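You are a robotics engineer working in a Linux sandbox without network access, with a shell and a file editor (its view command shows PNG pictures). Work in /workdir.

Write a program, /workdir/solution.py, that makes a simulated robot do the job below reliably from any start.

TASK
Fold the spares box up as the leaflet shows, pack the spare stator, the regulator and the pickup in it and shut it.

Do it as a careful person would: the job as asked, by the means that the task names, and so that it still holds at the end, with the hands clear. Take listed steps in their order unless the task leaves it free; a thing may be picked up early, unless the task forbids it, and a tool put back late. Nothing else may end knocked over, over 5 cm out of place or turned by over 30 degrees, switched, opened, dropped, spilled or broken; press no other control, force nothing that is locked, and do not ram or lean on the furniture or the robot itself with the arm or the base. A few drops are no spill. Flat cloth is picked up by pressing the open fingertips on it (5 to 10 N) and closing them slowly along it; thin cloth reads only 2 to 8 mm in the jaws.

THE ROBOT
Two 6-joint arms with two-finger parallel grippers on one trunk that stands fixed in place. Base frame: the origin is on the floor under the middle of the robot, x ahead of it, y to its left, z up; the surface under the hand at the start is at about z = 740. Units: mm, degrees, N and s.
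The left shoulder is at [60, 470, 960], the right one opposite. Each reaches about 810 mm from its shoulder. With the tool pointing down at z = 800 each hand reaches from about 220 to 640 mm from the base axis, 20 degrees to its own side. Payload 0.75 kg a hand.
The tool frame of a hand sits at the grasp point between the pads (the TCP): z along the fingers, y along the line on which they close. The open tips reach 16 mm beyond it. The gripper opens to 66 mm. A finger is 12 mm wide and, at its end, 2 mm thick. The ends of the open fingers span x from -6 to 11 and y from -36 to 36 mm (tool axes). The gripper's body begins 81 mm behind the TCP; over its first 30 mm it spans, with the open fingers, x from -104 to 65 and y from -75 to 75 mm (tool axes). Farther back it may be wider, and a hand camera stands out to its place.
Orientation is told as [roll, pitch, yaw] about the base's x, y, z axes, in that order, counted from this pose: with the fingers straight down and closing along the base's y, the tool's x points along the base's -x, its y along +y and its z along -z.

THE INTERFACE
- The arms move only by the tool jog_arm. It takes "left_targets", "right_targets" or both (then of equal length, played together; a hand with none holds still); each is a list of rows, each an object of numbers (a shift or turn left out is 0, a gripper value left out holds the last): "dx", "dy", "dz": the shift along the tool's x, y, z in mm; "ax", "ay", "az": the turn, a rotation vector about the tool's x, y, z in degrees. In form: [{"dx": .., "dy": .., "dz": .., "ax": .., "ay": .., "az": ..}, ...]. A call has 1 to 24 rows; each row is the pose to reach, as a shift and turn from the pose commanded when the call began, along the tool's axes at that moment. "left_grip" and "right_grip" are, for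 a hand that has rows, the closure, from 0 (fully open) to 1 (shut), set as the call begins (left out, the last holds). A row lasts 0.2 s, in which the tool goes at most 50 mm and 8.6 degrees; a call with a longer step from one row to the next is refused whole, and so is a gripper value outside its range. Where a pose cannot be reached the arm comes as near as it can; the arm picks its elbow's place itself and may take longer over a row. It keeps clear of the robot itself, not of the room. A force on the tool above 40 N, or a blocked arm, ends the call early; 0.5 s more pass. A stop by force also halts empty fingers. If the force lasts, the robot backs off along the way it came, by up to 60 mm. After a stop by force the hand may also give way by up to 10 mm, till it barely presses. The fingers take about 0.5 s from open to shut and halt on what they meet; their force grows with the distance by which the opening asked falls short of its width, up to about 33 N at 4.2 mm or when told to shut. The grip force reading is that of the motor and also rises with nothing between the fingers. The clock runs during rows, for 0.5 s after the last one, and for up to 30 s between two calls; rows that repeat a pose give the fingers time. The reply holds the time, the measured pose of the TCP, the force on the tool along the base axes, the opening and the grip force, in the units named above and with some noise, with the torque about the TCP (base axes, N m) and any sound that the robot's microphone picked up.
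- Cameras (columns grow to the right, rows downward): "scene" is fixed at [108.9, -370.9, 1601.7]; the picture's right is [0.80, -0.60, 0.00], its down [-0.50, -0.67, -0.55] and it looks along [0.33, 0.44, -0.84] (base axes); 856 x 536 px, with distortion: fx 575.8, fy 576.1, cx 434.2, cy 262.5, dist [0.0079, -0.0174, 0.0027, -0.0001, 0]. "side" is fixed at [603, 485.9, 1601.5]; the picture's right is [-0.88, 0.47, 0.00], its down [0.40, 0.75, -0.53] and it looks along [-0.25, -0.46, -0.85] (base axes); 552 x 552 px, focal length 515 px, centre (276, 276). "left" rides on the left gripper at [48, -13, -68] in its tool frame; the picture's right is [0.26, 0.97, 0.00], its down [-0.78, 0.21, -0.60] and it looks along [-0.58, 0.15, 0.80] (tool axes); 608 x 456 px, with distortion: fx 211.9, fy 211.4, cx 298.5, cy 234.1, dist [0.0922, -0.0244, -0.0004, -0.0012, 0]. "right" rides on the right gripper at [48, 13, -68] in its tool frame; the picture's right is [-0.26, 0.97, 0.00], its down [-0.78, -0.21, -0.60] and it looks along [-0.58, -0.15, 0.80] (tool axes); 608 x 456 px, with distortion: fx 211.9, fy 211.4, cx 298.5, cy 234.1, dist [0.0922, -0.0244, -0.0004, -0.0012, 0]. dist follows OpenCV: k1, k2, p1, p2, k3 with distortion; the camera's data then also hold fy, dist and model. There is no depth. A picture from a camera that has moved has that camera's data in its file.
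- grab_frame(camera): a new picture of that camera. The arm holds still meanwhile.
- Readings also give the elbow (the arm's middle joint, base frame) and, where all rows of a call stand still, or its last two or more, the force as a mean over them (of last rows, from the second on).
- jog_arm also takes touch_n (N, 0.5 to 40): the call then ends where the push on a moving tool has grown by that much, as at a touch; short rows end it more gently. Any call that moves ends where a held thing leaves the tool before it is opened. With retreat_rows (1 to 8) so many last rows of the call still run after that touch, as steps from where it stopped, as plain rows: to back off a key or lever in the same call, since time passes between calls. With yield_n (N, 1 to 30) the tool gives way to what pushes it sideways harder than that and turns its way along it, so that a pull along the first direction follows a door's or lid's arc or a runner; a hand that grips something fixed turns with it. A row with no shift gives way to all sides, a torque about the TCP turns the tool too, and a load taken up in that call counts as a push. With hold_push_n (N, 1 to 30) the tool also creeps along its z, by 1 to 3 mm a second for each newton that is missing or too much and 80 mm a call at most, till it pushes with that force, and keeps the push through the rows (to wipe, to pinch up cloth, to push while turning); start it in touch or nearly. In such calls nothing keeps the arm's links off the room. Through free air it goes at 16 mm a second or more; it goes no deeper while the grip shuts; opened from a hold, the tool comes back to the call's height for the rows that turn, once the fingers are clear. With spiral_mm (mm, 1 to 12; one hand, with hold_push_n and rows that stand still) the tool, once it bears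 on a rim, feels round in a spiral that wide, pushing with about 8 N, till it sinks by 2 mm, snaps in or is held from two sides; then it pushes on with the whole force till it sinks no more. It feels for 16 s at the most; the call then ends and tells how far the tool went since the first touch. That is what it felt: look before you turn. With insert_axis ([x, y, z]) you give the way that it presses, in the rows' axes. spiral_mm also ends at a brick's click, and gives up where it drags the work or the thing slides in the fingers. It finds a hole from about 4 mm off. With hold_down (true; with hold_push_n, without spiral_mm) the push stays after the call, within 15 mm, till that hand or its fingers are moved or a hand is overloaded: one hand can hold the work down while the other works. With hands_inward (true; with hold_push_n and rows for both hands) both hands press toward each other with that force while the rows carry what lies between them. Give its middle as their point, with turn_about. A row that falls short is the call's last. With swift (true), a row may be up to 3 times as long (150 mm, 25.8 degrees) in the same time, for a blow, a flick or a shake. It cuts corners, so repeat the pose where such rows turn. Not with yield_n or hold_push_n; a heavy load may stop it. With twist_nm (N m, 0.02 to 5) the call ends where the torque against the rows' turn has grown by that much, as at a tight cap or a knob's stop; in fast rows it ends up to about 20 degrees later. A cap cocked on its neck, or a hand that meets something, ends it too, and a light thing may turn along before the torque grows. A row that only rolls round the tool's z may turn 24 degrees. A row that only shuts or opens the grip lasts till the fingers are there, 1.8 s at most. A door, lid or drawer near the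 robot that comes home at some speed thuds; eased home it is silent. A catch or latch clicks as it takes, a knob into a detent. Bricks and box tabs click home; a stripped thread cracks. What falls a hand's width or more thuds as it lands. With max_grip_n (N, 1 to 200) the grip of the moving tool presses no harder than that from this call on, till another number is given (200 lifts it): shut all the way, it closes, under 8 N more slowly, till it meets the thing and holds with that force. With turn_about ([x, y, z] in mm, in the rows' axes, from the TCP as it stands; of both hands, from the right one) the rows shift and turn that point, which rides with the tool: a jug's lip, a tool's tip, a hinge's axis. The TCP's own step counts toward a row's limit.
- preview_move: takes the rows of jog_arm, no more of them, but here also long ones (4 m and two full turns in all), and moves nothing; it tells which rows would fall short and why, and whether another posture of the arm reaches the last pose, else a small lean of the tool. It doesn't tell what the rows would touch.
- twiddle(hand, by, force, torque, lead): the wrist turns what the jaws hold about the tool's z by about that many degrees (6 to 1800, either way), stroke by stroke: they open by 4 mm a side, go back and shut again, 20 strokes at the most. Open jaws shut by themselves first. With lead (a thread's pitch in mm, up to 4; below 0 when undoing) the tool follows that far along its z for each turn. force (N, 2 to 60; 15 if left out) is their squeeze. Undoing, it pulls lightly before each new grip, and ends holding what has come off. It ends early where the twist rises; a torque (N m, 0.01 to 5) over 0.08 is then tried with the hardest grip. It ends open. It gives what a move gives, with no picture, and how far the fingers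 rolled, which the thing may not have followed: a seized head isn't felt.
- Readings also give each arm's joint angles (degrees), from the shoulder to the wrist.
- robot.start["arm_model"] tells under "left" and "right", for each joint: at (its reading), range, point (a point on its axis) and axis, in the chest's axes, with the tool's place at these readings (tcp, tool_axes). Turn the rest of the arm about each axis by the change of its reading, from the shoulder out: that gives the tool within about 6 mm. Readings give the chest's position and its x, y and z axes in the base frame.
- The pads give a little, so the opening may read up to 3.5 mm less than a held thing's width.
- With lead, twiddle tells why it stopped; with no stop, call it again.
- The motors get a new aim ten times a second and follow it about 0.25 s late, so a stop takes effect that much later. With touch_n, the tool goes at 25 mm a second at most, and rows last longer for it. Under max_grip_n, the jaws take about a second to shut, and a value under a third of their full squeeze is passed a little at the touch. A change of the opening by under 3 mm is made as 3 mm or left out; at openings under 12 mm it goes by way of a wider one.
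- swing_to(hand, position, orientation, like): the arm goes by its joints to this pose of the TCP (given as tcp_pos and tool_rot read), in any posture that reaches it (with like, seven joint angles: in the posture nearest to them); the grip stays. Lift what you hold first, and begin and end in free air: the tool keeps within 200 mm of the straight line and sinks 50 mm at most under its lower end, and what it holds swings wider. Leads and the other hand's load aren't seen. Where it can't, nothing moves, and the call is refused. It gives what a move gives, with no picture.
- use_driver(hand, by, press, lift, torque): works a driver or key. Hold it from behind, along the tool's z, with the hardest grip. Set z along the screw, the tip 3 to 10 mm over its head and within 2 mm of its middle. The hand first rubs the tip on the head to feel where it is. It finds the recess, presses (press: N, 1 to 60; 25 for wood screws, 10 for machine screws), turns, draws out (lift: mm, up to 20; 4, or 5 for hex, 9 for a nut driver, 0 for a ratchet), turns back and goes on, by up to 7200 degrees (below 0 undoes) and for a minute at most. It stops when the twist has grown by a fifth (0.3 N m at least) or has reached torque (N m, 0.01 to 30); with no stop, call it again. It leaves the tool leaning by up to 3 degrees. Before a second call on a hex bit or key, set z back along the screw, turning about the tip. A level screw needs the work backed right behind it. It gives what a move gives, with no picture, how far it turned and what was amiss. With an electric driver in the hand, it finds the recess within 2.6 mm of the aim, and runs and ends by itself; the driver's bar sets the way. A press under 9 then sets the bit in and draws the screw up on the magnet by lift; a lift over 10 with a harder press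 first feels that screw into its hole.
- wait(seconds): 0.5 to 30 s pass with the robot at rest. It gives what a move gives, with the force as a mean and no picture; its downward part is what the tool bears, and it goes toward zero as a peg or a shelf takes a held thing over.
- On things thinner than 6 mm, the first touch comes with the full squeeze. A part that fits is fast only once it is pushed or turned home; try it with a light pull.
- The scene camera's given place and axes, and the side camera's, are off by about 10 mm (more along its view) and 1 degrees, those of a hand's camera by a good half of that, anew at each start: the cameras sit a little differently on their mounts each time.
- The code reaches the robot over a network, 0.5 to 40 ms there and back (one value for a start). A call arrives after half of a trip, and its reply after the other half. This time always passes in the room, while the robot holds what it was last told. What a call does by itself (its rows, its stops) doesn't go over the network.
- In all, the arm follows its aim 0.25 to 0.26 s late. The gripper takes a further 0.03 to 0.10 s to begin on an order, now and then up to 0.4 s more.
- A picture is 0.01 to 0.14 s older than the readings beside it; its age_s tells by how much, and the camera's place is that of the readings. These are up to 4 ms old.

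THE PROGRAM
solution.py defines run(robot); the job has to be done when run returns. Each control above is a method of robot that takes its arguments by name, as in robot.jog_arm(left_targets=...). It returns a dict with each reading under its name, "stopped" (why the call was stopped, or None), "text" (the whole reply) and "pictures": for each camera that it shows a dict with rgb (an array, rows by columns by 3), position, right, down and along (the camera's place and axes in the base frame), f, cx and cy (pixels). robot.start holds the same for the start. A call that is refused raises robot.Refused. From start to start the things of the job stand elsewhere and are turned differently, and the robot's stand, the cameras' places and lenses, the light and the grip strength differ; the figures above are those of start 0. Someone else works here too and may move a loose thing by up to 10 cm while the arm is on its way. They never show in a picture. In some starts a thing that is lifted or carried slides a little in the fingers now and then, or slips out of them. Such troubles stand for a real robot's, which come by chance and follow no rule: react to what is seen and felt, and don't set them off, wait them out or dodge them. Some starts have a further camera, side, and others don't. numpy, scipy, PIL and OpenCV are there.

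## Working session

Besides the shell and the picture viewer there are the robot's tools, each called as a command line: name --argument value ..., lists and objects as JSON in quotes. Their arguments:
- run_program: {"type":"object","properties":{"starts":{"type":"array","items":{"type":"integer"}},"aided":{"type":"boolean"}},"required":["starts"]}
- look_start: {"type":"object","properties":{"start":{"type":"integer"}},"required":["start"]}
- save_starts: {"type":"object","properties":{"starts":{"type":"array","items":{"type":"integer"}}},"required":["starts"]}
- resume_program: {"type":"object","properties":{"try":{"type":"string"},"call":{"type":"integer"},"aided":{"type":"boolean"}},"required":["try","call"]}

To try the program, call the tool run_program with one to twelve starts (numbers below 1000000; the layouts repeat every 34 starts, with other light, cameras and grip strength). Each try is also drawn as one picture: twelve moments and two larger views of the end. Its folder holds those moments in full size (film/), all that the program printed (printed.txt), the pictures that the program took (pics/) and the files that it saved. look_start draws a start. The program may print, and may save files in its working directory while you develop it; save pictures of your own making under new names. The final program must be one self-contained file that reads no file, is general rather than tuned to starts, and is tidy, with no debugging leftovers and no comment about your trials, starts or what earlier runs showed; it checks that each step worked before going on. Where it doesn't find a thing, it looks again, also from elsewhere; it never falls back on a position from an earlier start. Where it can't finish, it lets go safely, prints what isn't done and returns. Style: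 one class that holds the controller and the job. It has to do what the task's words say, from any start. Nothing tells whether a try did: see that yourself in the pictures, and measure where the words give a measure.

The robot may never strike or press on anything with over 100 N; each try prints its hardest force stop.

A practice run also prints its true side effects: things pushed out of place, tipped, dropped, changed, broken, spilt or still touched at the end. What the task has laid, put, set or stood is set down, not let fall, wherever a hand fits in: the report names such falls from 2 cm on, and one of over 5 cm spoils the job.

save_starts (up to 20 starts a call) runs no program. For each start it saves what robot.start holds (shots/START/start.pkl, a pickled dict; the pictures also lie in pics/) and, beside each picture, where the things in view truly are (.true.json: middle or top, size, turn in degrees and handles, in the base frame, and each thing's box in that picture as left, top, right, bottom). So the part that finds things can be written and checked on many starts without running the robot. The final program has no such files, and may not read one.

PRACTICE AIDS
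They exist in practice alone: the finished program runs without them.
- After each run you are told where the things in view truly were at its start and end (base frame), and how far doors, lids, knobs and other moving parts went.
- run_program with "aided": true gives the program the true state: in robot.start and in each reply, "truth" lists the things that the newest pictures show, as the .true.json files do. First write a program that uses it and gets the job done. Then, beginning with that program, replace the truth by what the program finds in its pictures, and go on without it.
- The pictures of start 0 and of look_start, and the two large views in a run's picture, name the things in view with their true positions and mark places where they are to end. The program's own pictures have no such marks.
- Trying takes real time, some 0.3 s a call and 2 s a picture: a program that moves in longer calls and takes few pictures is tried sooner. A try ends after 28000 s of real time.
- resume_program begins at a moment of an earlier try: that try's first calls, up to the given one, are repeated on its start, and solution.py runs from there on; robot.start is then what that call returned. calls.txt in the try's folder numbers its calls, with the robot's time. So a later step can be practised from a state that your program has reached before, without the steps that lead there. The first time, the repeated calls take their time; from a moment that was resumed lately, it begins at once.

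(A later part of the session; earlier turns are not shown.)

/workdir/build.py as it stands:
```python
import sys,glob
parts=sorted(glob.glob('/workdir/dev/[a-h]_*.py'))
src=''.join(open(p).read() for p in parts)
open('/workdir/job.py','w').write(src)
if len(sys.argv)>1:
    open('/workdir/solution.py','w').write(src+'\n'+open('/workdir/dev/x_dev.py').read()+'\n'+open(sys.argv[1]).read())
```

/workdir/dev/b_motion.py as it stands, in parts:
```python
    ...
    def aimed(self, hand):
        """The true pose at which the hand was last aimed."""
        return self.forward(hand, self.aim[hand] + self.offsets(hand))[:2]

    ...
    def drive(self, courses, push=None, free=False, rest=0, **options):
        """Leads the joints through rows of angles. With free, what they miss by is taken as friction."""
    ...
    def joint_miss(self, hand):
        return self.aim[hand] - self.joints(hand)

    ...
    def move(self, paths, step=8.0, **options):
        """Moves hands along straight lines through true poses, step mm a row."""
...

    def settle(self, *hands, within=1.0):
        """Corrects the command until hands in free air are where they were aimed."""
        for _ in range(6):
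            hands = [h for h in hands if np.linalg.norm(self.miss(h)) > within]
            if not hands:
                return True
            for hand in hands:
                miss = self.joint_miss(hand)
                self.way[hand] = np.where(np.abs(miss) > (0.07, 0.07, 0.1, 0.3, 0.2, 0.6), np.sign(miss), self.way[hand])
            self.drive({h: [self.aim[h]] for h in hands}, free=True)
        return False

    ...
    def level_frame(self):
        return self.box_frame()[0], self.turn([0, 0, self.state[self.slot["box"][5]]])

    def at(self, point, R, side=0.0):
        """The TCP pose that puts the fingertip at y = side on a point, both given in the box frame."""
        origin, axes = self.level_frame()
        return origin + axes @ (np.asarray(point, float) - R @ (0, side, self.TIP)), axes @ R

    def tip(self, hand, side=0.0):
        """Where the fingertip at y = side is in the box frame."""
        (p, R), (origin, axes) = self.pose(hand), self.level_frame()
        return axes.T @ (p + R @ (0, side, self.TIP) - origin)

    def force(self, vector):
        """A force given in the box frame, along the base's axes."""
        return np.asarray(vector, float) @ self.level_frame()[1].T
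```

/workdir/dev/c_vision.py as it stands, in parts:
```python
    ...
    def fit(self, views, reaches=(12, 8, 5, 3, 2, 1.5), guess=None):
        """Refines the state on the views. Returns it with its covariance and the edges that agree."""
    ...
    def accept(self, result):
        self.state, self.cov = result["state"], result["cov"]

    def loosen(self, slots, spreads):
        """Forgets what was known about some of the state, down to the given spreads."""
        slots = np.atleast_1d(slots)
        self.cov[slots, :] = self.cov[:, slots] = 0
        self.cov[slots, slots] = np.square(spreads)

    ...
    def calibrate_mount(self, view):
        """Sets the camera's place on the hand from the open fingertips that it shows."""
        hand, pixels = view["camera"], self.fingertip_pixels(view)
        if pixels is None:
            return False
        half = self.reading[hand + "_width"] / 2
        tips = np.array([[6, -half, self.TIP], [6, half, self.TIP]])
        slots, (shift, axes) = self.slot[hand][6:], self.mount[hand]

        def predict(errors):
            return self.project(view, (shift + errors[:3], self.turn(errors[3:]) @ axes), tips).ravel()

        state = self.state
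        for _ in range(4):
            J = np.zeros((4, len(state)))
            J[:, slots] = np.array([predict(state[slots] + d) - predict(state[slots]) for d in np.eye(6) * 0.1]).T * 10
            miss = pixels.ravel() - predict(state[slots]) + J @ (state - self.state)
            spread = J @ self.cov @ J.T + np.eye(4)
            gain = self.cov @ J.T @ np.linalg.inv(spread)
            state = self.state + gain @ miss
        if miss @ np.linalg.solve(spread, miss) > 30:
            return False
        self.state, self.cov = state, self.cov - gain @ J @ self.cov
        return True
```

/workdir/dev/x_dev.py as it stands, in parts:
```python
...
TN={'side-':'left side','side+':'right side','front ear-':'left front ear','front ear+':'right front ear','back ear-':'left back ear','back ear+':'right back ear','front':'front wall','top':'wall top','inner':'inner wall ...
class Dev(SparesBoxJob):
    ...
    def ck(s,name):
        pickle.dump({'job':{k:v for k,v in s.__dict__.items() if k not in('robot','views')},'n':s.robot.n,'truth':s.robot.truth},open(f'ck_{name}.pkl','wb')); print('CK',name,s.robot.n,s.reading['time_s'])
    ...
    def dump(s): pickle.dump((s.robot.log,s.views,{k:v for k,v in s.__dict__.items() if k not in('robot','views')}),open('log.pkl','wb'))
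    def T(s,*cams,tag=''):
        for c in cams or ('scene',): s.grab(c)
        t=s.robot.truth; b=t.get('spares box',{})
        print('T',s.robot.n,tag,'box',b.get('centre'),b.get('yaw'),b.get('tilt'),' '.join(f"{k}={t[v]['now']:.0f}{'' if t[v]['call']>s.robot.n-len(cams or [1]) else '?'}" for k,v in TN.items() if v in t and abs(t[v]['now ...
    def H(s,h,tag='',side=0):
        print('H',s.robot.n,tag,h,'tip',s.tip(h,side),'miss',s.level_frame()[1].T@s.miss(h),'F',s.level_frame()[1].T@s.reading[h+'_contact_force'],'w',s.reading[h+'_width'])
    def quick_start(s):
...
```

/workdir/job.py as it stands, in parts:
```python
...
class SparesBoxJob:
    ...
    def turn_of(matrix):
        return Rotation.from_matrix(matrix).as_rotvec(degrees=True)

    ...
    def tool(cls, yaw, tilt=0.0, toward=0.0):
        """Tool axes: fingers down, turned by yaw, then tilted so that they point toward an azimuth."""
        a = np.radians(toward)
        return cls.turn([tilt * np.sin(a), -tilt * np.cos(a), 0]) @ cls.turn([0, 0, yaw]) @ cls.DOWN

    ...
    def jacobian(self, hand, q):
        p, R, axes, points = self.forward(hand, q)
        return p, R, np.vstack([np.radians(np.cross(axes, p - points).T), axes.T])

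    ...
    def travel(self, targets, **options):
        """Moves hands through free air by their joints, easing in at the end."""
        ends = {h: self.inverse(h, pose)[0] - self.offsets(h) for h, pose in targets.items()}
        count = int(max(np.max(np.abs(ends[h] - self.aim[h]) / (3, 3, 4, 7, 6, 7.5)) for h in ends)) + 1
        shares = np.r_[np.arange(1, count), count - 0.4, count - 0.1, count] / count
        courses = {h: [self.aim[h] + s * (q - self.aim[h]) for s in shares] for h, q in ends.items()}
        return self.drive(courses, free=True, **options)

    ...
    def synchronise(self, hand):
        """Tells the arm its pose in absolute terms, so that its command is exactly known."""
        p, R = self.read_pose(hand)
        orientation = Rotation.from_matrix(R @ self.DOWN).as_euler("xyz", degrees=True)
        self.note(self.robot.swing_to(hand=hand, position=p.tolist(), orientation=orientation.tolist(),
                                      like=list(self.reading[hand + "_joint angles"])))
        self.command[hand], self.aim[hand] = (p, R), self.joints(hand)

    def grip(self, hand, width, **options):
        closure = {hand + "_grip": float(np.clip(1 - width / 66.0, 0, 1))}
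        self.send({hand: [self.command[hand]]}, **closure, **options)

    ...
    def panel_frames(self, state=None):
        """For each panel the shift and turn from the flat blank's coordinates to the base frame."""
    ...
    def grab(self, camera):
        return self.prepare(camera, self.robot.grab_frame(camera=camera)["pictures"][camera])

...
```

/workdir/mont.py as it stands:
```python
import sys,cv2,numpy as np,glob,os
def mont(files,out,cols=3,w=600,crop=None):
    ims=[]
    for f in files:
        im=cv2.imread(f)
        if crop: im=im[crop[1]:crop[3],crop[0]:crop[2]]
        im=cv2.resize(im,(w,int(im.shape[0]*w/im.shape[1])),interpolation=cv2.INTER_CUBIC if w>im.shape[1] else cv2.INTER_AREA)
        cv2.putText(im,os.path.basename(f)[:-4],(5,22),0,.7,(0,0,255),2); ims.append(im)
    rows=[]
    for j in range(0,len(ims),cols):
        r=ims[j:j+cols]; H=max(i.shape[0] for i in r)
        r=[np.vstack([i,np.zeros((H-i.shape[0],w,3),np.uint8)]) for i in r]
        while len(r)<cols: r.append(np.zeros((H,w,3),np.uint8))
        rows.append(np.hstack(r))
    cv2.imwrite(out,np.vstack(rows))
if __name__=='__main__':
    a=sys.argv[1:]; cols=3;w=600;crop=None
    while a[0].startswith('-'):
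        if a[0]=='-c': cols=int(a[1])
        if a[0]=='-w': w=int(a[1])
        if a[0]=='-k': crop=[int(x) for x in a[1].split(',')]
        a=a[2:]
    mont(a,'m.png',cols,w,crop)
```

View /workdir/m.png

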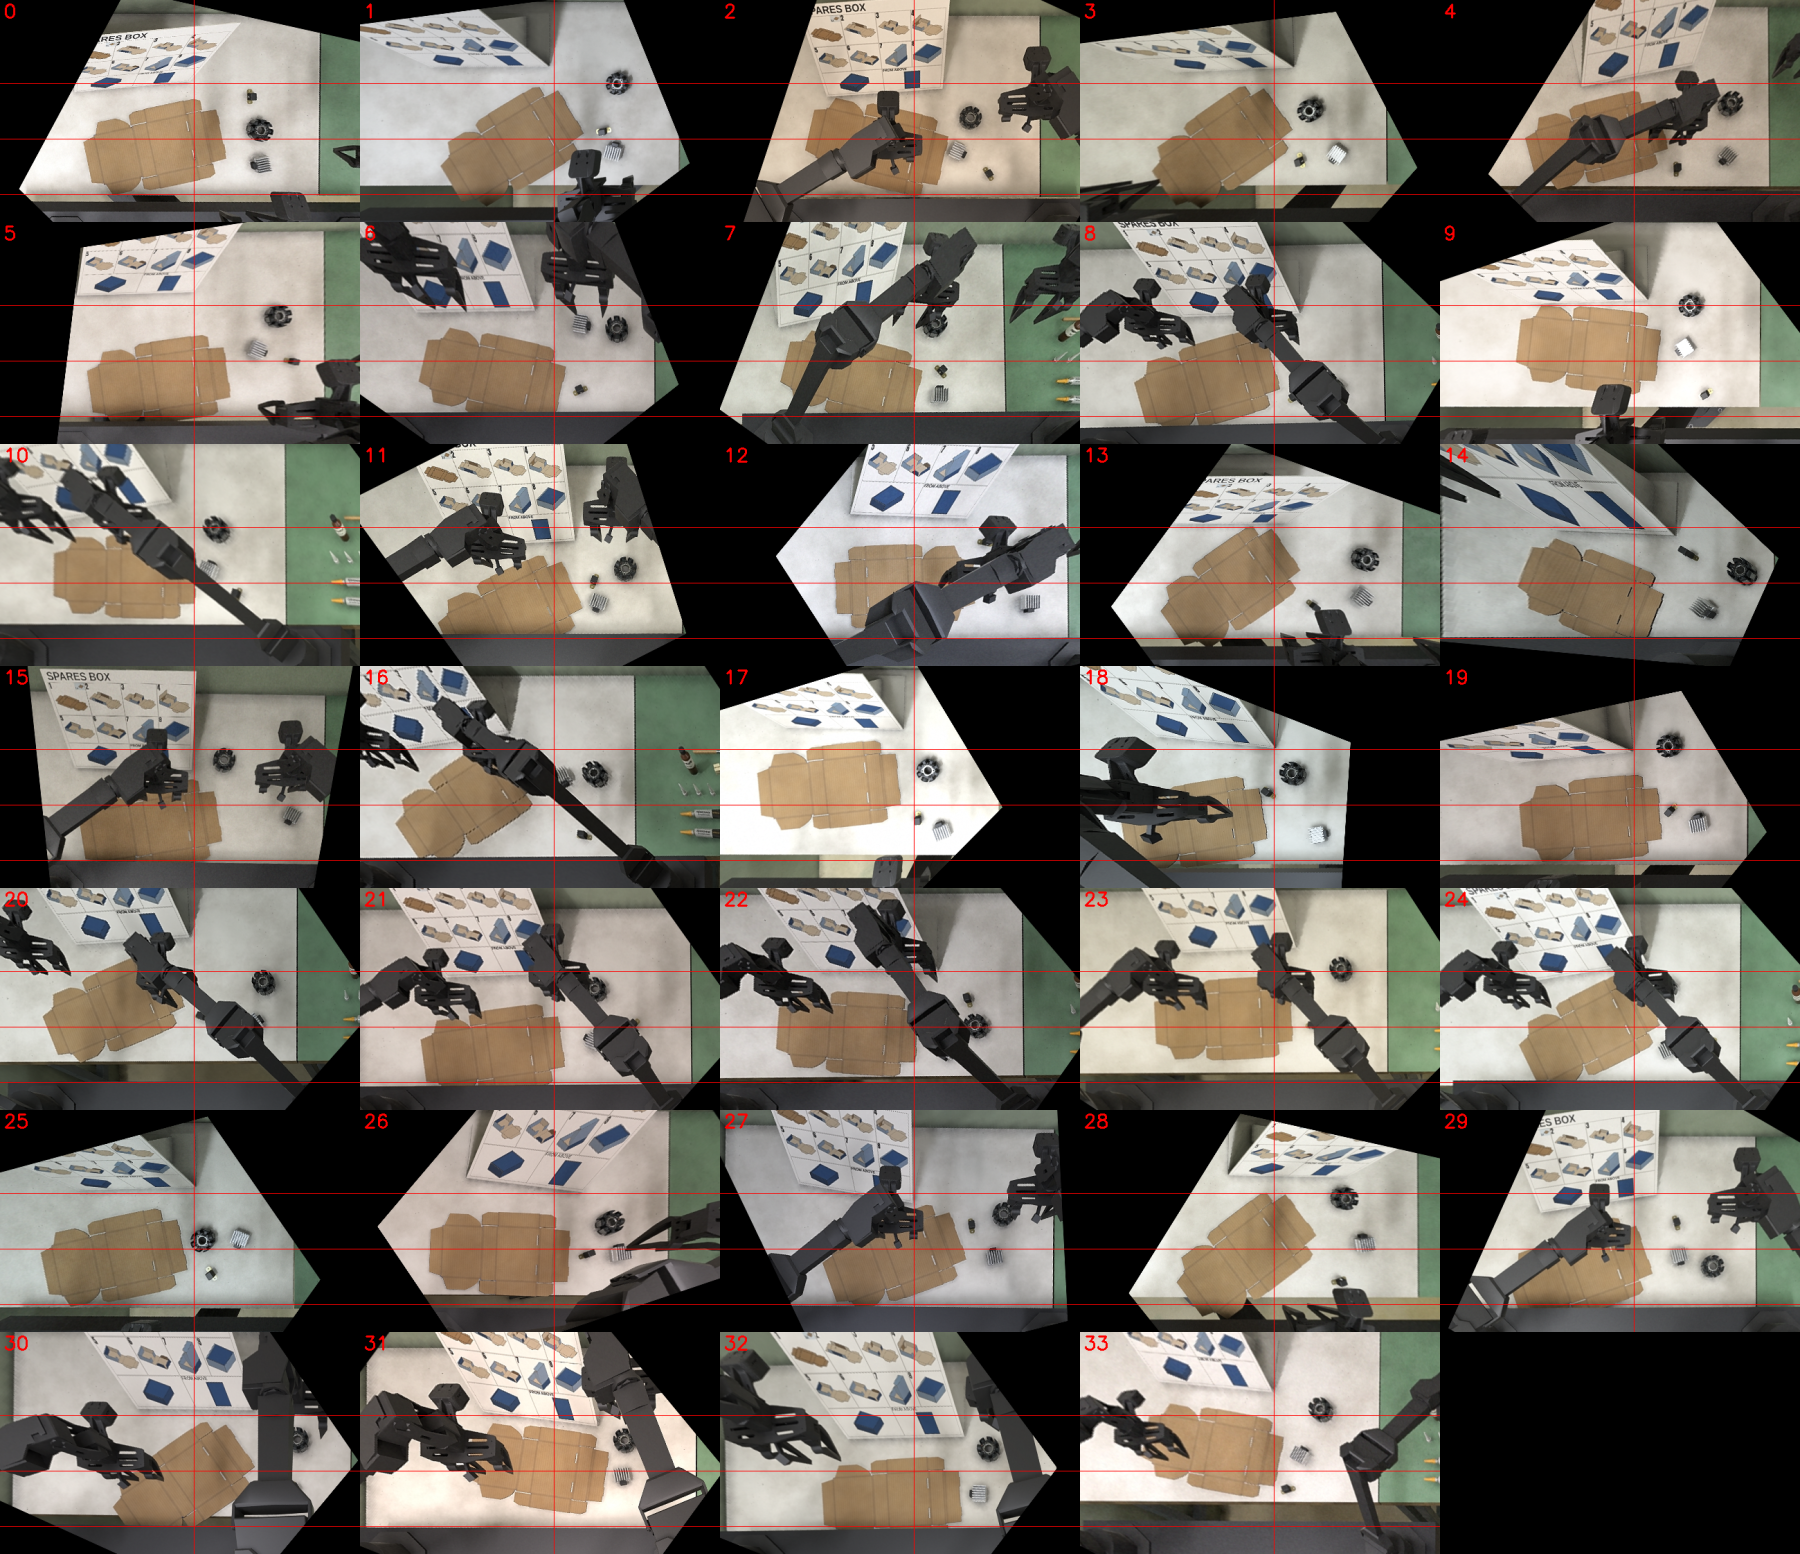

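```bash
cd /workdir && cat > dev/e4.py <<'E'
def run(robot):
    j=Dev(robot)
    for h in j.HANDS: j.synchronise(h)
    j.travel({'right':(np.array([350,-350,900.]),j.tool(0))})
    def prev(P):
        p0,R0=j.command['left']
        rows=[dict(zip(("dx","dy","dz","ax","ay","az"),np.r_[R0.T@(p-p0),j.turn_of(R0.T@R)].tolist())) for p,R in P]
        return robot.preview_move(left_targets=rows)['text']
    for yaw,tilt,z in ((-90,0,742),(-90,10,742),(-90,0,760),(-90,0,780),(0,0,742),(-180,0,742)):
        R=j.tool(yaw,tilt,0)
        j.travel({'left':(np.array([350,100,900.]),R)})
        t=prev([(np.array([x,100,z])-16*R[:,2],R) for x in np.arange(330,100,-10)])
        print(yaw,tilt,z,t[:420].replace('\n',' '))
    j.travel({'left':(np.array([400,100,830.]),j.tool(-180,20,180))}); j.grab('left')
    j.travel({'left':(np.array([330,200,950.]),j.tool(-180,0,180))}); j.grab('left')
    j.dump()
E
python3 build.py dev/e4.py
```

```text
(no output)
```

run_program --starts '[33]' --aided true

```text
start 33: the program ran to its end; ended at 30 s after 20 calls; force stops 0; side effects: none; picture: runs/016_start33/film.png
truly, at the start (base frame, mm): spares box middle [462.0, 182.0, 741.0], turned -10.0 degrees; spare stator middle [611.0, -157.0, 753.0], turned 25.0 degrees; spares box inside top [463.0, 184.0, 743.0], turned -10.0 degrees; regulator middle [451.0, -85.0, 751.0], turned 62.0 degrees; pickup middle [326.0, -34.0, 750.0], turned 108.0 degrees; nozzle middle [510.0, -695.0, 764.0], turned 90.0 degrees; spare tube middle [429.0, -623.0, 751.0], turned 93.0 degrees; nozzle middle [510.0, -645.0, 764.0], turned 90.0 degrees; spare tube middle [360.0, -623.0, 751.0], turned 90.0 degrees; nozzle middle [510.0, -595.0, 764.0], turned 90.0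 degrees; spares box left front ear middle [324.0, 103.0, 741.0], turned to -0.0 degrees (shut 90.0, open 0.0); spares box left side middle [342.0, 204.0, 741.0], turned to 0.0 degrees (shut 90.0, open 0.0); nozzle cap middle [426.0, -554.0, 757.0], turned 93.0 degrees; nozzle cap middle [360.0, -554.0, 757.0], turned 90.0 degrees; nozzle middle [510.0, -545.0, 764.0], turned 90.0 degrees; primer bottle middle [595.0, -575.0, 785.0], turned -90.0 degrees
truly, at the end (base frame, mm): spares box middle [462.0, 182.0, 741.0], turned -10.0 degrees; spare stator middle [611.0, -157.0, 753.0], turned 25.0 degrees; spares box inside top [463.0, 184.0, 743.0], turned -10.0 degrees; regulator middle [451.0, -85.0, 751.0], turned 62.0 degrees; pickup middle [326.0, -34.0, 750.0], turned 108.0 degrees; spares box left side middle [342.0, 204.0, 741.0], turned to 0.0 degrees (shut 90.0, open 0.0); spares box left front ear middle [324.0, 103.0, 741.0], turned to -0.0 degrees (shut 90.0, open 0.0); spares box left back ear middle [361.0, 304.0, 741.0], turned to 0.0 degrees (shut 90.0, open 0.0); nozzle cap middle [360.0, -554.0, 757.0], turned 90.0 degrees; nozzle cap middle [426.0, -554.0, 757.0], turned 93.0 degrees; spares box front wall middle [444.0, 81.0, 741.0], turned to -0.0 degrees (shut 90.0, open 0.0); spares box back wall middle [481.0, 283.0, 741.0], turned to -0.0 degrees (shut 90.0, open 0.0); spares box wall top middle [439.0, 53.0, 741.0], turned to -0.0 degrees (shut 90.0, open 0.0); nozzle middle [510.0, -545.0, 764.0], turned 90.0 degrees; spares box inner wall middle [434.0, 25.0, 741.0], turned to -0.0 degrees (shut 90.0, open 0.0); spares box left lid wing middle [389.0, 401.0, 741.0], turned to 0.0 degrees (shut 90.0, open 0.0)
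truly, parts that move: spares box left front ear turns from 90 (shut) to 0 (open) degrees: -0 at the start, -0 to -0 on the way, -0 at the end; spares box left side turns from 90 (shut) to 0 (open) degrees: 0 at the start, 0 to 0 on the way, 0 at the end; spares box front wall turns from 90 (shut) to 0 (open) degrees: -0 at the start, -0 to -0 on the way, -0 at the end; spares box wall top turns from 90 (shut) to 0 (open) degrees: -0 at the start, -0 to -0 on the way, -0 at the end; spares box inner wall turns from 90 (shut) to 0 (open) degrees: -0 at the start, -0 to -0 on the way, -0 at the end; spares box left back ear turns from 90 (shut) to 0 (open) degrees: 0 at the start, 0 to 0 on the way, 0 at the end; spares box right front ear turns from 90 (shut) to 0 (open) degrees: -0 at the start, -0 to -0 on the way, -0 at the end; spares box back wall turns from 90 (shut) to 0 (open) degrees: -0 at the start, -0 to -0 on the way, -0 at the end
-90 0 742 left hand would fall short: row 9, 10, 11, 12, 13, 14, 15, 16, 17, 18, 19, 20, 21, 22, 23 (row 9: the arm would meet the robot's body; short by 4.0 mm and 0.0 degrees; no clear posture reaches the last pose from here)
-90 10 742 left hand would fall short: row 8, 9, 10, 11, 12, 13, 14, 15, 16, 17, 18, 19, 20, 21, 22, 23 (row 8: the arm would meet the robot's body; short by 11.0 mm and 0.0 degrees; no clear posture reaches the last pose from here)
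-90 0 760 left hand would fall short: row 11, 12, 13, 14, 15, 16, 17, 18, 19, 20, 21, 22, 23 (row 11: the arm would meet the robot's body; short by 9.0 mm and 0.0 degrees; no clear posture reaches the last pose from here)
-90 0 780 left hand would fall short: row 11, 12, 13, 14, 15, 16, 17, 18, 19, 20, 21, 22, 23 (row 11: the arm would meet the robot's body; short by 6.0 mm and 0.0 degrees; no clear posture reaches the last pose from here)
0 0 742 left hand would fall short: row 11, 12, 13, 14, 15, 16, 17, 18, 19, 20, 21, 22, 23 (row 11: the arm would meet the robot's body; short by 8.0 mm and 0.0 degrees; no clear posture reaches the last pose from here)
-180 0 742 left hand would fall short: row 14, 15, 16, 17, 18, 19, 20, 21, 22, 23 (row 14: the arm would meet the robot's body; short by 6.0 mm and 0.0 degrees; no clear posture reaches the last pose from here)
```

```bash
cd /workdir && d=$(ls -d runs/* | tail -1); head -c 1500 $d/printed.txt; python3 mont.py -c 2 -w 800 $(ls $d/pics/*left.png | tail -2)
```

```text
-90 0 742 left hand would fall short: row 9, 10, 11, 12, 13, 14, 15, 16, 17, 18, 19, 20, 21, 22, 23 (row 9: the arm would meet the robot's body; short by 4.0 mm and 0.0 degrees; no clear posture reaches the last pose from here)
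-90 10 742 left hand would fall short: row 8, 9, 10, 11, 12, 13, 14, 15, 16, 17, 18, 19, 20, 21, 22, 23 (row 8: the arm would meet the robot's body; short by 11.0 mm and 0.0 degrees; no clear posture reaches the last pose from here)
-90 0 760 left hand would fall short: row 11, 12, 13, 14, 15, 16, 17, 18, 19, 20, 21, 22, 23 (row 11: the arm would meet the robot's body; short by 9.0 mm and 0.0 degrees; no clear posture reaches the last pose from here)
-90 0 780 left hand would fall short: row 11, 12, 13, 14, 15, 16, 17, 18, 19, 20, 21, 22, 23 (row 11: the arm would meet the robot's body; short by 6.0 mm and 0.0 degrees; no clear posture reaches the last pose from here)
0 0 742 left hand would fall short: row 11, 12, 13, 14, 15, 16, 17, 18, 19, 20, 21, 22, 23 (row 11: the arm would meet the robot's body; short by 8.0 mm and 0.0 degrees; no clear posture reaches the last pose from here)
-180 0 742 left hand would fall short: row 14, 15, 16, 17, 18, 19, 20, 21, 22, 23 (row 14: the arm would meet the robot's body; short by 6.0 mm and 0.0 degrees; no clear posture reaches the last pose from here)
```

View /workdir/m.png

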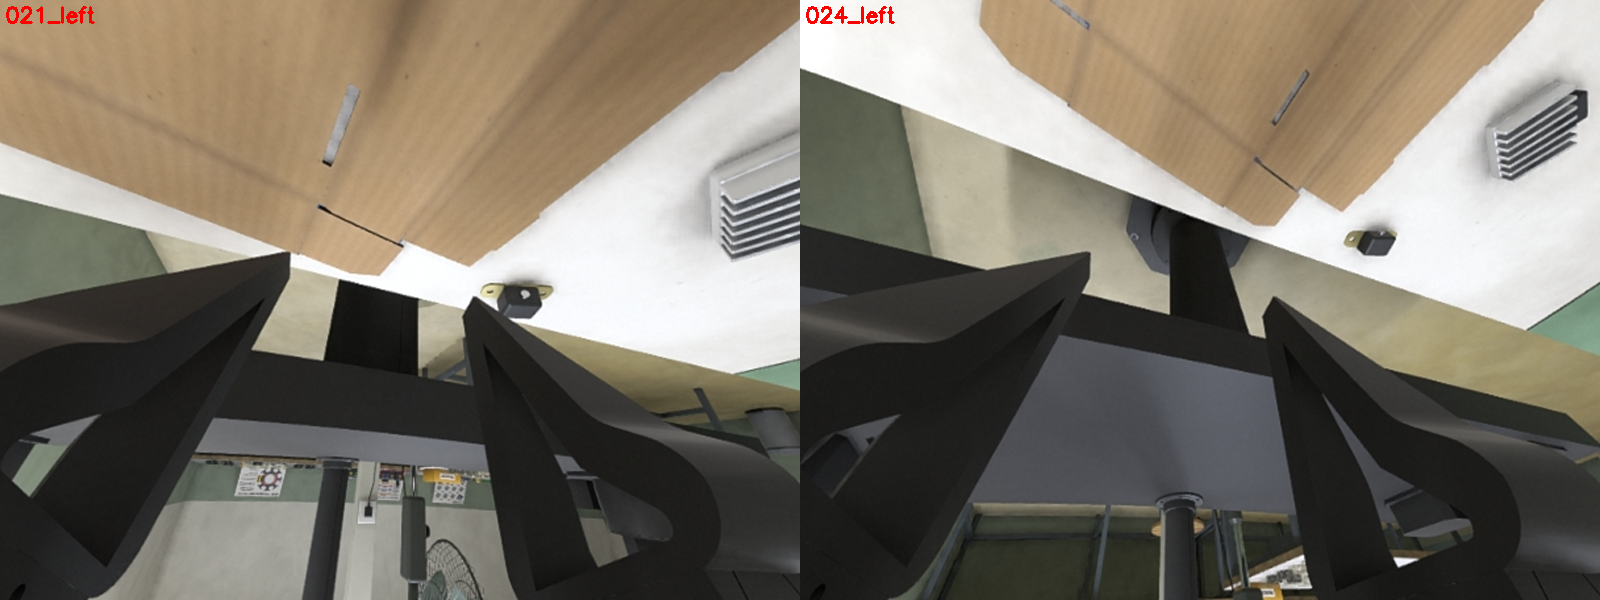

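```bash
cd /workdir && python3 - <<'E'
s=open('dev/c_vision.py').read()
s=s.replace("""        half = self.reading[hand + "_width"] / 2
        tips = np.array([[6, -half, self.TIP], [6, half, self.TIP]])""","""        half = self.reading[hand + "_width"] / 2 + 1
        tips = np.array([[7.5, -half, self.TIP], [7.5, half, self.TIP]])""")
open('dev/c_vision.py','w').write(s)
s=open('dev/b_motion.py').read()
s=s.replace("R @ (0, side, self.TIP)), axes @ R","R @ (3, side, self.TIP)), axes @ R").replace("p + R @ (0, side, self.TIP) - origin","p + R @ (3, side, self.TIP) - origin")
s=s.replace('''    def settle(self''','''    def effort(self, hand):
        """The force with which the hand pushes, from how far its joints are held off their aim."""
        give = np.degrees(self.jacobian(hand, self.aim[hand])[2][:3].T) / 1000 / self.STIFFNESS[:, None]
        return self.push[hand] + np.linalg.lstsq(give, self.joint_miss(hand), rcond=None)[0]

    def settle(self''')
open('dev/b_motion.py','w').write(s)
E
cat > dev/d_fold.py <<'E'
    # ------------------------------------------------------------------ folding

    def angle(self, crease):
        return self.state[self.slot[crease]]

    def look(self, creases=None, cameras=None, shifted=(4, 4, 2)):
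        """Measures the box's place and the given creases, each with its expected angle and spread."""
        views = [self.grab(camera) for camera in cameras or (*self.HANDS, *self.fixed_cameras)]
        self.loosen(self.slot["box"][[0, 1, 5]], shifted)
        for crease, (expected, spread) in (creases or {}).items():
            self.state[self.slot[crease]] = expected
            self.loosen(self.slot[crease], spread)
        result = self.fit(views, (20, 12, 8, 5, 3, 2, 1.5))
        self.accept(result)
        return result

    def touch_down(self, hand, point, R, side=0.0, force=3.0):
        """Sets a fingertip down on a point of the box frame. Returns the height at which it reads there."""
        point = np.array(point, float)
        self.move({hand: [self.at(point + (0, 0, 12), R, side)]}, free=True)
        self.settle(hand, within=1.5)
        for depth in (0, 4, 8):
            self.move({hand: [self.at(point - (0, 0, depth), R, side)]}, step=4, push={hand: (0, 0, -force)})
            if self.effort(hand)[2] < -0.6 * force:
                return self.tip(hand, side)[2]
        return None

    def bear(self, hand, force):
        """Changes the force with which a hand presses down where it stands."""
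        self.drive({hand: [self.aim[hand]] * 2}, push={hand: (0, 0, -force)})

    def hold(self, hand, u, v, tilt=30.0, force=12.0):
        """Presses the card onto the table with both fingertips."""
        way = 1 if hand == "right" else -1
        R = self.tool(90 * way, tilt, 90 * way)
        self.travel({hand: self.at((u, v, 70), R)})
        height = self.touch_down(hand, (u, v, self.CARD + 2), R)
        self.move({hand: [self.at((u, v, height), R)]}, push={hand: (0, 0, -force)})

    def drag(self, hand, x, y, yaw):
        """Slides the box under the hand that holds it down, to a place on the table."""
        box = self.slot["box"][[0, 1, 5]]
        (origin, axes), (p, R), start = self.level_frame(), self.aimed(hand), self.state[box].copy()
        path = []
        for share in np.linspace(0, 1, 7)[1:]:
            self.state[box] = start + share * ((x, y, yaw) - start)
            turn = self.level_frame()[1] @ axes.T
            path.append((self.level_frame()[0] + turn @ (p - origin), turn @ R))
        way = path[-1][0] - p
        self.move({hand: path}, push={hand: np.array([0, 0, -12]) + 4 * way / (np.linalg.norm(way) + 5)})
        self.bear(hand, 12)
        now = self.pose(hand)
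        turn = self.turn([0, 0, self.turn_of(now[1] @ R.T)[2]])
        self.state[box] = (*(now[0] - turn @ (p - origin))[:2], start[2] + self.turn_of(turn)[2])

    def flap_frame(self, hinge, outward, yaw, tilt):
        """For a flap: a function from (distance, lift, angle) to the box frame, the tool's axes, its outer finger."""
        out = self.turn([0, 0, outward])[:, 0]
        R = self.tool(yaw, tilt, outward + 180)

        def point(distance, lift, angle):
            c, s = np.cos(np.radians(angle)), np.sin(np.radians(angle))
            return np.r_[hinge, 1.5] + (distance * c - lift * s) * out + (0, 0, distance * s + lift * c)

        return point, out, R, 33.0 * np.sign(R[:, 1] @ out)

    def start_flap(self, hand, hinge, outward, length, yaw, force=9.0, top=40.0):
        """Presses a fingertip against the edge of a flat flap and lifts it, so that it stays ajar."""
        point, out, R, side = self.flap_frame(hinge, outward, yaw, 7)
        landing = point(length + 7, -1.5, 0)
        self.travel({hand: self.at(landing + (0, 0, 60), R, side)})
        table = self.touch_down(hand, landing, R, side)
        bias = np.array([0, 0, table])
        edge = self.at(point(length, -1.5, 0) + bias, R, side)
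        self.move({hand: [edge]}, step=2, push={hand: self.force(-5 * out + (0, 0, -5))})
        self.move({hand: [edge] * 2}, push={hand: self.force(-force * out + (0, 0, -4))})
        self.H(hand, 'edge', side)
        angles = np.arange(0, top + 1, 2.5)
        pushes = [self.force(force * (point(0, 0, a) - point(1, 0, a))) for a in angles]
        self.move({hand: [self.at(point(length, -1.5, a) + bias, R, side) for a in angles]}, step=50,
                  push={hand: np.array(pushes)})
        self.H(hand, 'top', side); self.T(hand)
        self.move({hand: [self.at(point(length + 8, 0, top) + (0, 0, 15), R, side),
                          self.at(landing + (0, 0, 50), R, side)]})
        return table

    def raise_flap(self, hand, hinge, outward, length, yaw, ajar, table, over):
        """Gets a fingertip under a flap that stands ajar and folds it over to the given angle."""
        point, out, R, side = self.flap_frame(hinge, outward, yaw, 7)
        bias = np.array([0, 0, table])
        under = min(14.0, point(length, -1.5, ajar)[2] - 1)

        def pose(a):
            if a > 90:
                return self.at(point(length - 18, -2, a) + bias, R, side)
            depth = np.interp(a, (30, 75), (under, 18))
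            return self.at(point(length, -1.5, a) + depth * R[:, 2] + bias, R, side)

        start = pose(ajar)
        self.move({hand: [(start[0] + self.force(10 * out), start[1])]}, free=True)
        self.settle(hand)
        self.move({hand: [start] * 2}, step=3, push={hand: self.force(-4 * out)})
        self.H(hand, 'under', side)
        angles = np.linspace(ajar, 70, 12)
        self.move({hand: [pose(a) for a in angles]}, step=50,
                  push={hand: np.array([self.force(-np.interp(a, (25, 60), (4, 2)) * out) for a in angles])})
        self.H(hand, '70', side); self.T(hand)
        reached = 70
        for a in np.r_[np.arange(95, over - 5, 20), over, over]:
            normal = self.force(point(0, 1, a) - point(0, 0, a))
            self.move({hand: [pose(b) for b in np.linspace(reached, a, 5)[1:]]}, push={hand: 3 * normal})
            reached = a
            self.H(hand, f'{a} {self.effort(hand)}', side); self.T(hand)
        self.move({hand: [pose(b) for b in np.linspace(over, over - 80, 8)[1:]]
                   + [self.at(point(length + 25, -12, over - 80) + bias, R, side)]})

E
python3 - <<'E'
s=open('/workdir/dev/x_dev.py').read()
s+='''    def look(s,creases=None,*a,**k):
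        r=super().look(creases,*a,**k); t=s.robot.truth; b=t.get('spares box',{})
        print('L',s.robot.n,int(r['count']),round(r['share'],2),s.state[s.slot['box'][[0,1,5]]],b.get('centre',[0,0])[:2],b.get('yaw'),' '.join(f"{k}={s.angle(k):.1f}/{t[TN[k]]['now'] if TN[k] in t else '?'}" for k in creases or ()))
        return r
'''
open('/workdir/dev/x_dev.py','w').write(s)
E
cat > dev/e5.py <<'E'
def run(robot):
    j=Dev(robot); j.quick_start()
    j.hold('right',-10,-50); j.H('right','hold')
    j.drag('right',335,80,0); j.H('right','drag'); j.look(shifted=(10,10,8))
    j.ck('held')
    for s in (1,-1):
        name='side'+'+-'[s<0]
        if s<0: j.drag('right',395,80,0); j.look(shifted=(10,10,8))
        j.bear('right',25); j.H('right','bear')
        z=j.start_flap('left',(96.5*s,40),90-90*s,51.2,90); print('table',z)
        j.bear('right',15)
        j.look({name:(12,10)})
        j.raise_flap('left',(96.5*s,40),90-90*s,51.2,90,j.angle(name),z,140)
        j.move({'left':[j.at((60*s,40,110),j.tool(90))]})
        j.look({name:(72,10)}); j.ck(name)
    j.dump()
E
python3 build.py dev/e5.py
```

```text
(no output)
```

run_program --starts '[5]' --aided true

```text
start 5: the program crashed; ended at 111 s after 81 calls; force stops 0; side effects: kit box is still touched; picture: runs/017_start5/film.png
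truly, at the start (base frame, mm): spares box middle [319.0, 71.0, 741.0], turned 8.0 degrees; spare stator middle [540.0, -284.0, 753.0], turned 108.0 degrees; spares box inside top [318.0, 73.0, 743.0], turned 8.0 degrees; regulator middle [420.0, -217.0, 751.0], turned -24.0 degrees; pickup middle [379.0, -342.0, 750.0], turned 74.0 degrees; spares box inner wall middle [340.0, -87.0, 741.0], turned to -0.0 degrees (shut 90.0, open 0.0); spares box front wall middle [332.0, -31.0, 741.0], turned to -0.0 degrees (shut 90.0, open 0.0); spares box wall top middle [336.0, -59.0, 741.0], turned to -0.0 degrees (shut 90.0, open 0.0); spares box left front ear middle [211.0, -47.0, 741.0], turned to -0.0 degrees (shut 90.0, open 0.0); spares box left side middle [198.0, 55.0, 741.0], turned to -0.0 degrees (shut 90.0, open 0.0); spares box back wall middle [305.0, 172.0, 741.0], turned to -0.0 degrees (shut 90.0, open 0.0); spares box right front ear middle [453.0, -15.0, 741.0], turned to -0.0 degrees (shut 90.0, open 0.0); spares box right side middle [440.0, 87.0, 741.0], turned to 0.0 degrees (shut 90.0, open 0.0); spares box left back ear middle [184.0, 156.0, 741.0], turned to 0.0 degrees (shut 90.0, open 0.0); spares box right back ear middle [426.0, 188.0, 741.0], turned to 0.0 degrees (shut 90.0, open 0.0); spares box lid middle [292.0, 268.0, 741.0], turned to 0.0 degrees (shut 90.0, open 0.0)
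truly, at the end (base frame, mm): spares box middle [378.0, 91.0, 741.0], turned 4.0 degrees; spare stator middle [540.0, -284.0, 753.0], turned 108.0 degrees; spares box inside top [378.0, 92.0, 743.0], turned 4.0 degrees; regulator middle [420.0, -217.0, 751.0], turned -24.0 degrees; pickup middle [379.0, -342.0, 750.0], turned 74.0 degrees; spares box front wall middle [385.0, -11.0, 742.0], turned to 0.1 degrees (shut 90.0, open 0.0); spares box left side middle [256.0, 82.0, 742.0], turned to 0.3 degrees (shut 90.0, open 0.0); spares box left back ear middle [249.0, 184.0, 742.0], turned to 0.0 degrees (shut 90.0, open 0.0); spares box wall top middle [387.0, -40.0, 742.0], turned to -0.0 degrees (shut 90.0, open 0.0); spares box inner wall middle [389.0, -69.0, 742.0], turned to -0.0 degrees (shut 90.0, open 0.0); spares box right front ear middle [491.0, -4.0, 765.0], turned to 0.0 degrees (shut 90.0, open 0.0); spares box left front ear middle [263.0, -20.0, 742.0], turned to 0.2 degrees (shut 90.0, open 0.0); spares box right side middle [484.0, 98.0, 765.0], turned to 66.2 degrees (shut 90.0, open 0.0); spares box back wall middle [371.0, 193.0, 741.0], turned to 0.0 degrees (shut 90.0, open 0.0); spares box left lid wing middle [253.0, 285.0, 742.0], turned to 0.1 degrees (shut 90.0, open 0.0); spares box right back ear middle [477.0, 200.0, 765.0], turned to 0.0 degrees (shut 90.0, open 0.0)
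truly, parts that move: spares box inner wall turns from 90 (shut) to 0 (open) degrees: -0 at the start, -0 to -0 on the way, -0 at the end; spares box front wall turns from 90 (shut) to 0 (open) degrees: -0 at the start, -0 to 0.2 on the way, 0.1 at the end; spares box wall top turns from 90 (shut) to 0 (open) degrees: -0 at the start, -0 to -0 on the way, -0 at the end; spares box left front ear turns from 90 (shut) to 0 (open) degrees: -0 at the start, -0 to 0.2 on the way, 0.2 at the end; spares box left side turns from 90 (shut) to 0 (open) degrees: -0 at the start, -0 to 0.3 on the way, 0.3 at the end; spares box back wall turns from 90 (shut) to 0 (open) degrees: -0 at the start, -0 to -0 on the way, 0 at the end; spares box right front ear turns from 90 (shut) to 0 (open) degrees: -0 at the start, -0 to -0 on the way, 0 at the end; spares box right side turns from 90 (shut) to 0 (open) degrees: 0 at the start, 0 to 125.8 on the way, 66.2 at the end
.0] 3.0 
CK held 31 54.5
H 32 bear right tip [-11.  -52.6   5.2] miss [3.4 3.7 0.5] F [-1.1 -0.5 31.7] w 65.9
H 40 edge left tip [146.4  39.9   1.4] miss [ 1.2  0.8 -0.5] F [15.6  1.   1.2] w 65.9
H 41 top left tip [136.6  43.3  27. ] miss [-0.1 -2.4  6.9] F [12.3 -0.2 -1. ] w 65.9
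T 42  box [325.0, 82.0, 741.0] 4.0 0 side+=30
table 1.3864786405223413
L 48 598 0.67 [329.3  79.9   3.5] [325.0, 82.0] 4.0 side+=8.5/9.0
H 52 under left tip [143.9  34.5   5.1] miss [ 2.4  5.4 -2.8] F [ 9.5 -4.1 -1.2] w 65.9
H 53 70 left tip [119.6  40.3  37.7] miss [-6.4 -0.2 -3.7] F [ 9.2 -3.9  0.6] w 65.9
T 54  box [323.0, 85.0, 741.0] 6.0 0 side+=58
H 55 95 [-3.1  0.4 -3.1] left tip [95.9 39.7 39.1] miss [-0.5  0.4 -3.1] F [ 7.1 -2.3 -0.4] w 65.9
T 56  box [323.0, 85.0, 741.0] 6.0 0 side+=87
H 57 115 [-2.6 -0.1 -5.4] left tip [85.9 39.4 38.2] miss [-1.8  0.6 -4.4] F [ 7.  -2.1  1.8] w 65.9
T 58  box [323.0, 85.0, 741.0] 6.0 0 side+=102
H 59 140 [-2.7  0.4 -4.7] left tip [74.  39.2 30.1] miss [-1.8  0.5 -4.1] F [ 5.3 -2.8  2.7] w 65.9
T 60  box [323.0, 85.0, 741.0] 6.0 0 side+=126
H 61 140 [-2.7  0.4 -4.7] left tip [74.  39.2 30.1] miss [-1.8  0.6 -4.1] F [ 4.7 -1.1  2. ] w 65.9
T 62  box [323.0, 85.0, 741.0] 6.0 0 side+=126
L 68 562 0.66 [326.8  83.1   5.2] [323.0, 85.0] 6.0 side+=67.4/67.0
CK side+ 68 96.0
L 74 750 0.85 [382.1  88.4   3.5] [378.0, 91.0] 4.0 
H 75 bear right tip [ -6.  -59.8   4.3] miss [10.2 -2.4  1.3] F [-2.4  0.  36.8] w 65.9
   # 79 ["left hand out of reach, approached as far as the arm can: row 1 (row 1: the arm would meet the robot's body; short by 4.0 mm and 0.0 degrees)"]
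   # 80 ["left hand out of reach, approached as far as the arm can: row 1 (row 1: the arm would meet the robot's body; short by 4.0 mm and 0.0 degrees)"]
   # 81 ["left hand out of reach, approached as far as the arm can: row 1 (row 1: the arm would meet the robot's body; short by 4.0 mm and 0.0 degrees)"]
Traceback (most recent call last):
  File "solution.py", line 781, in run
    z=j.start_flap('left',(96.5*s,40),90-90*s,51.2,90); print('table',z)
  File "solution.py", line 663, in start_flap
    edge = self.at(point(length, -1.5, 0) + bias, R, side)
                   ~~~~~~~~~~~~~~~~~~~~~~~^~~~~~
TypeError: unsupported operand type(s) for +: 'float' and 'NoneType'
```

```bash
cd /workdir && d=$(ls -d runs/* | tail -1); head -c -1900 $d/printed.txt
```

```text
cal 1384.0 0.7493232268543584 [ 1.3 -0.1  0.3 -1.5 -2.7  1.8 -3.2 -3.4 -0.7  0.  -0.2 -0.5 -1.2  0.2 -0.   0.9  1.3  1.3  0.6 -9.3 -1.8  0.4  0.4  0.3] [321.3  68.9 740.    0.    0.    7.1]
H 25 hold right tip [-11.6 -52.    5.8] miss [1.8 1.8 0.1] F [2.2 3.8 9.2] w 65.8
H 27 drag right tip [ -9.7 -50.4   5.5] miss [3.1 4.  0.3] F [-1.4 -5.8 19. ] w 65.9
L 31 684 0.7 [331.3  78.9   2.3] [328.0, 81.0] 3.0 
CK held 31 54.5
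H 32 bear right tip [-11.  -52.6   5.2] miss [3.4 3.7 0.5] F [-1.1 -0.5 31.7] w 65.9
H 40 edge left tip [146.4  39.9   1.4] miss [ 1.2  0.8 -0.5] F [15.6  1.   1.2] w 65.9
H 41 top left tip [136.6  43.3  27. ] miss [-0.1 -2.4  6.9] F [12.3 -0.2 -1. ] w 65.9
T 42  box [325.0, 82.0, 741.0] 4.0 0 side+=30
table 1.3864786405223413
L 48 598 0.67 [329.3  79.9   3.5] [325.0, 82.0] 4.0 side+=8.5/9.0
H 52 under left tip [143.9  34.5   5.1] miss [ 2.4  5.4 -2.8] F [ 9.5 -4.1 -1.2] w 65.9
H 53 70 left tip [119.6  40.3  37.7] miss [-6.4 -0.2 -3.7] F [ 9.2 -3.9  0.6] w 65.9
T 54  b
```

```bash
cd /workdir && python3 - <<'E'
s=open('dev/d_fold.py').read()
a=s.index("    def drag("); b=s.index("    def flap_frame")
s=s[:a]+'''    def drag(self, hand, x, y, yaw):
        """Slides the box under the hand that holds it down, to a place on the table."""
        box = self.slot["box"][[0, 1, 5]]
        self.bear(hand, 7)
        (p, R), start = self.pose(hand), self.state[box].copy()
        arm, aim = np.r_[p[:2] - start[:2], 0], np.array([x, y, yaw], float)
        for _ in range(4):
            miss = (x, y, yaw) - self.state[box]
            if np.linalg.norm(miss[:2]) < 4 and abs(miss[2]) < 1.5:
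                break
            path, count = [], int(abs(miss[2]) / 10) + 1
            for share in np.arange(1, count + 1) / count:
                place = aim - (1 - share) * miss
                turn = self.turn([0, 0, place[2] - start[2]])
                path.append((np.r_[place[:2], p[2]] + turn @ arm, turn @ R))
            self.move({hand: path}, push={hand: (0, 0, -7)})
            now = self.pose(hand)
            turned = self.turn_of(now[1] @ path[-1][1].T)[2] + aim[2] - start[2]
            self.state[box] = (*(now[0] - self.turn([0, 0, turned]) @ arm)[:2], start[2] + turned)
            aim += np.clip((x, y, yaw) - self.state[box], (-20, -20, -6), (20, 20, 6))
        self.move({hand: [(np.r_[self.pose(hand)[0][:2], p[2]], self.pose(hand)[1])]}, push={hand: (0, 0, -12)})

'''+s[b:]
s=s.replace("np.r_[np.arange(95, over - 5, 20), over, over]","np.r_[np.arange(95, over - 5, 22), over]")
s=s.replace("over - 80","over - 95")
s+='''    def panel_point(self, panel, point, **angles):
        """Where a point of the flat blank is in the box frame, with some creases at other angles."""
        state = self.state.copy()
        for crease, angle in angles.items():
            state[self.slot[crease]] = angle
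        (p, R), (origin, axes) = self.panel_frames(state)[panel], self.level_frame()
        return axes.T @ (p + R @ np.r_[point, self.CARD / 2] - origin)

    def let_go(self, hand):
        """Lifts a hand straight off the card."""
        p, R = self.pose(hand)
        self.move({hand: [(p + (0, 0, 5), R)]})
        self.move({hand: [(p + (0, 0, 70), R)]}, step=25)

    def fold_ear(self, hand, ear, over):
        """Takes an ear by its upper edge and swings it in."""
        s, end = 1 if ear[-1] == "+" else -1, 1 if ear.startswith("back") else -1
        side, spot = "side" + ear[-1], (134 * s, 115 * end)

        def pose(angle, lean, above=0.0):
            point = self.panel_point(ear, spot, **{ear: angle, side: lean})
            return self.at(point + (0, 0, above), self.tool(s * end * (angle - 90)))

        start, lean = self.angle(ear), self.angle(side)
        self.grip(hand, 36)
        self.travel({hand: pose(start, lean, 50)})
        self.move({hand: [pose(start, lean)]}, free=True)
        self.settle(hand)
        self.grip(hand, 0)
        self.H(hand, 'gripped')
        for a, b in ((start, 90), (90, 135), (135, over)):
            self.move({hand: [pose(a, 84) for a in np.linspace(a, b, 12)]}, step=20)
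            self.H(hand, f'{b} {self.turn_of(self.aimed(hand)[1] @ self.pose(hand)[1].T)}'); self.T(hand)
        self.move({hand: [pose(a, 80) for a in np.linspace(over, 95, 8)]}, step=20)
        self.grip(hand, 36)
        self.move({hand: [pose(95, 80, 50)]}, step=20)

'''
open('dev/d_fold.py','w').write(s)
E
cat > dev/e5.py <<'E'
def run(robot):
    j=Dev(robot,'/workdir/runs/017_start5/ck_side+.pkl')
    for s in (-1,):
        name='side'+'+-'[s<0]
        if s<0: j.drag('right',400,80,0); j.look(shifted=(10,10,8))
        j.bear('right',25); j.H('right','bear')
        z=j.start_flap('left',(96.5*s,40),90-90*s,51.2,90); print('table',z)
        j.bear('right',20)
        j.look({name:(12,10)})
        j.raise_flap('left',(96.5*s,40),90-90*s,51.2,90,j.angle(name),z,160)
        j.move({'left':[j.at((60*s,40,110),j.tool(90))]})
        j.look({name:(72,10)}); j.ck(name)
    j.drag('right',360,80,0); j.look(shifted=(10,10,8))
    for m,s in (('+',1),('-',-1)):
        j.let_go('right'); j.hold('right',-45*s,-165,35,10); j.look()
        for e in ('front ear'+m,'back ear'+m):
            j.fold_ear('left',e,155 if e[0]=='f' else 170)
            j.look({e:(90,15),'side'+m:(72,8)})
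    j.ck('ears')
    j.dump()
E
python3 build.py dev/e5.py
```

```text
(no output)
```

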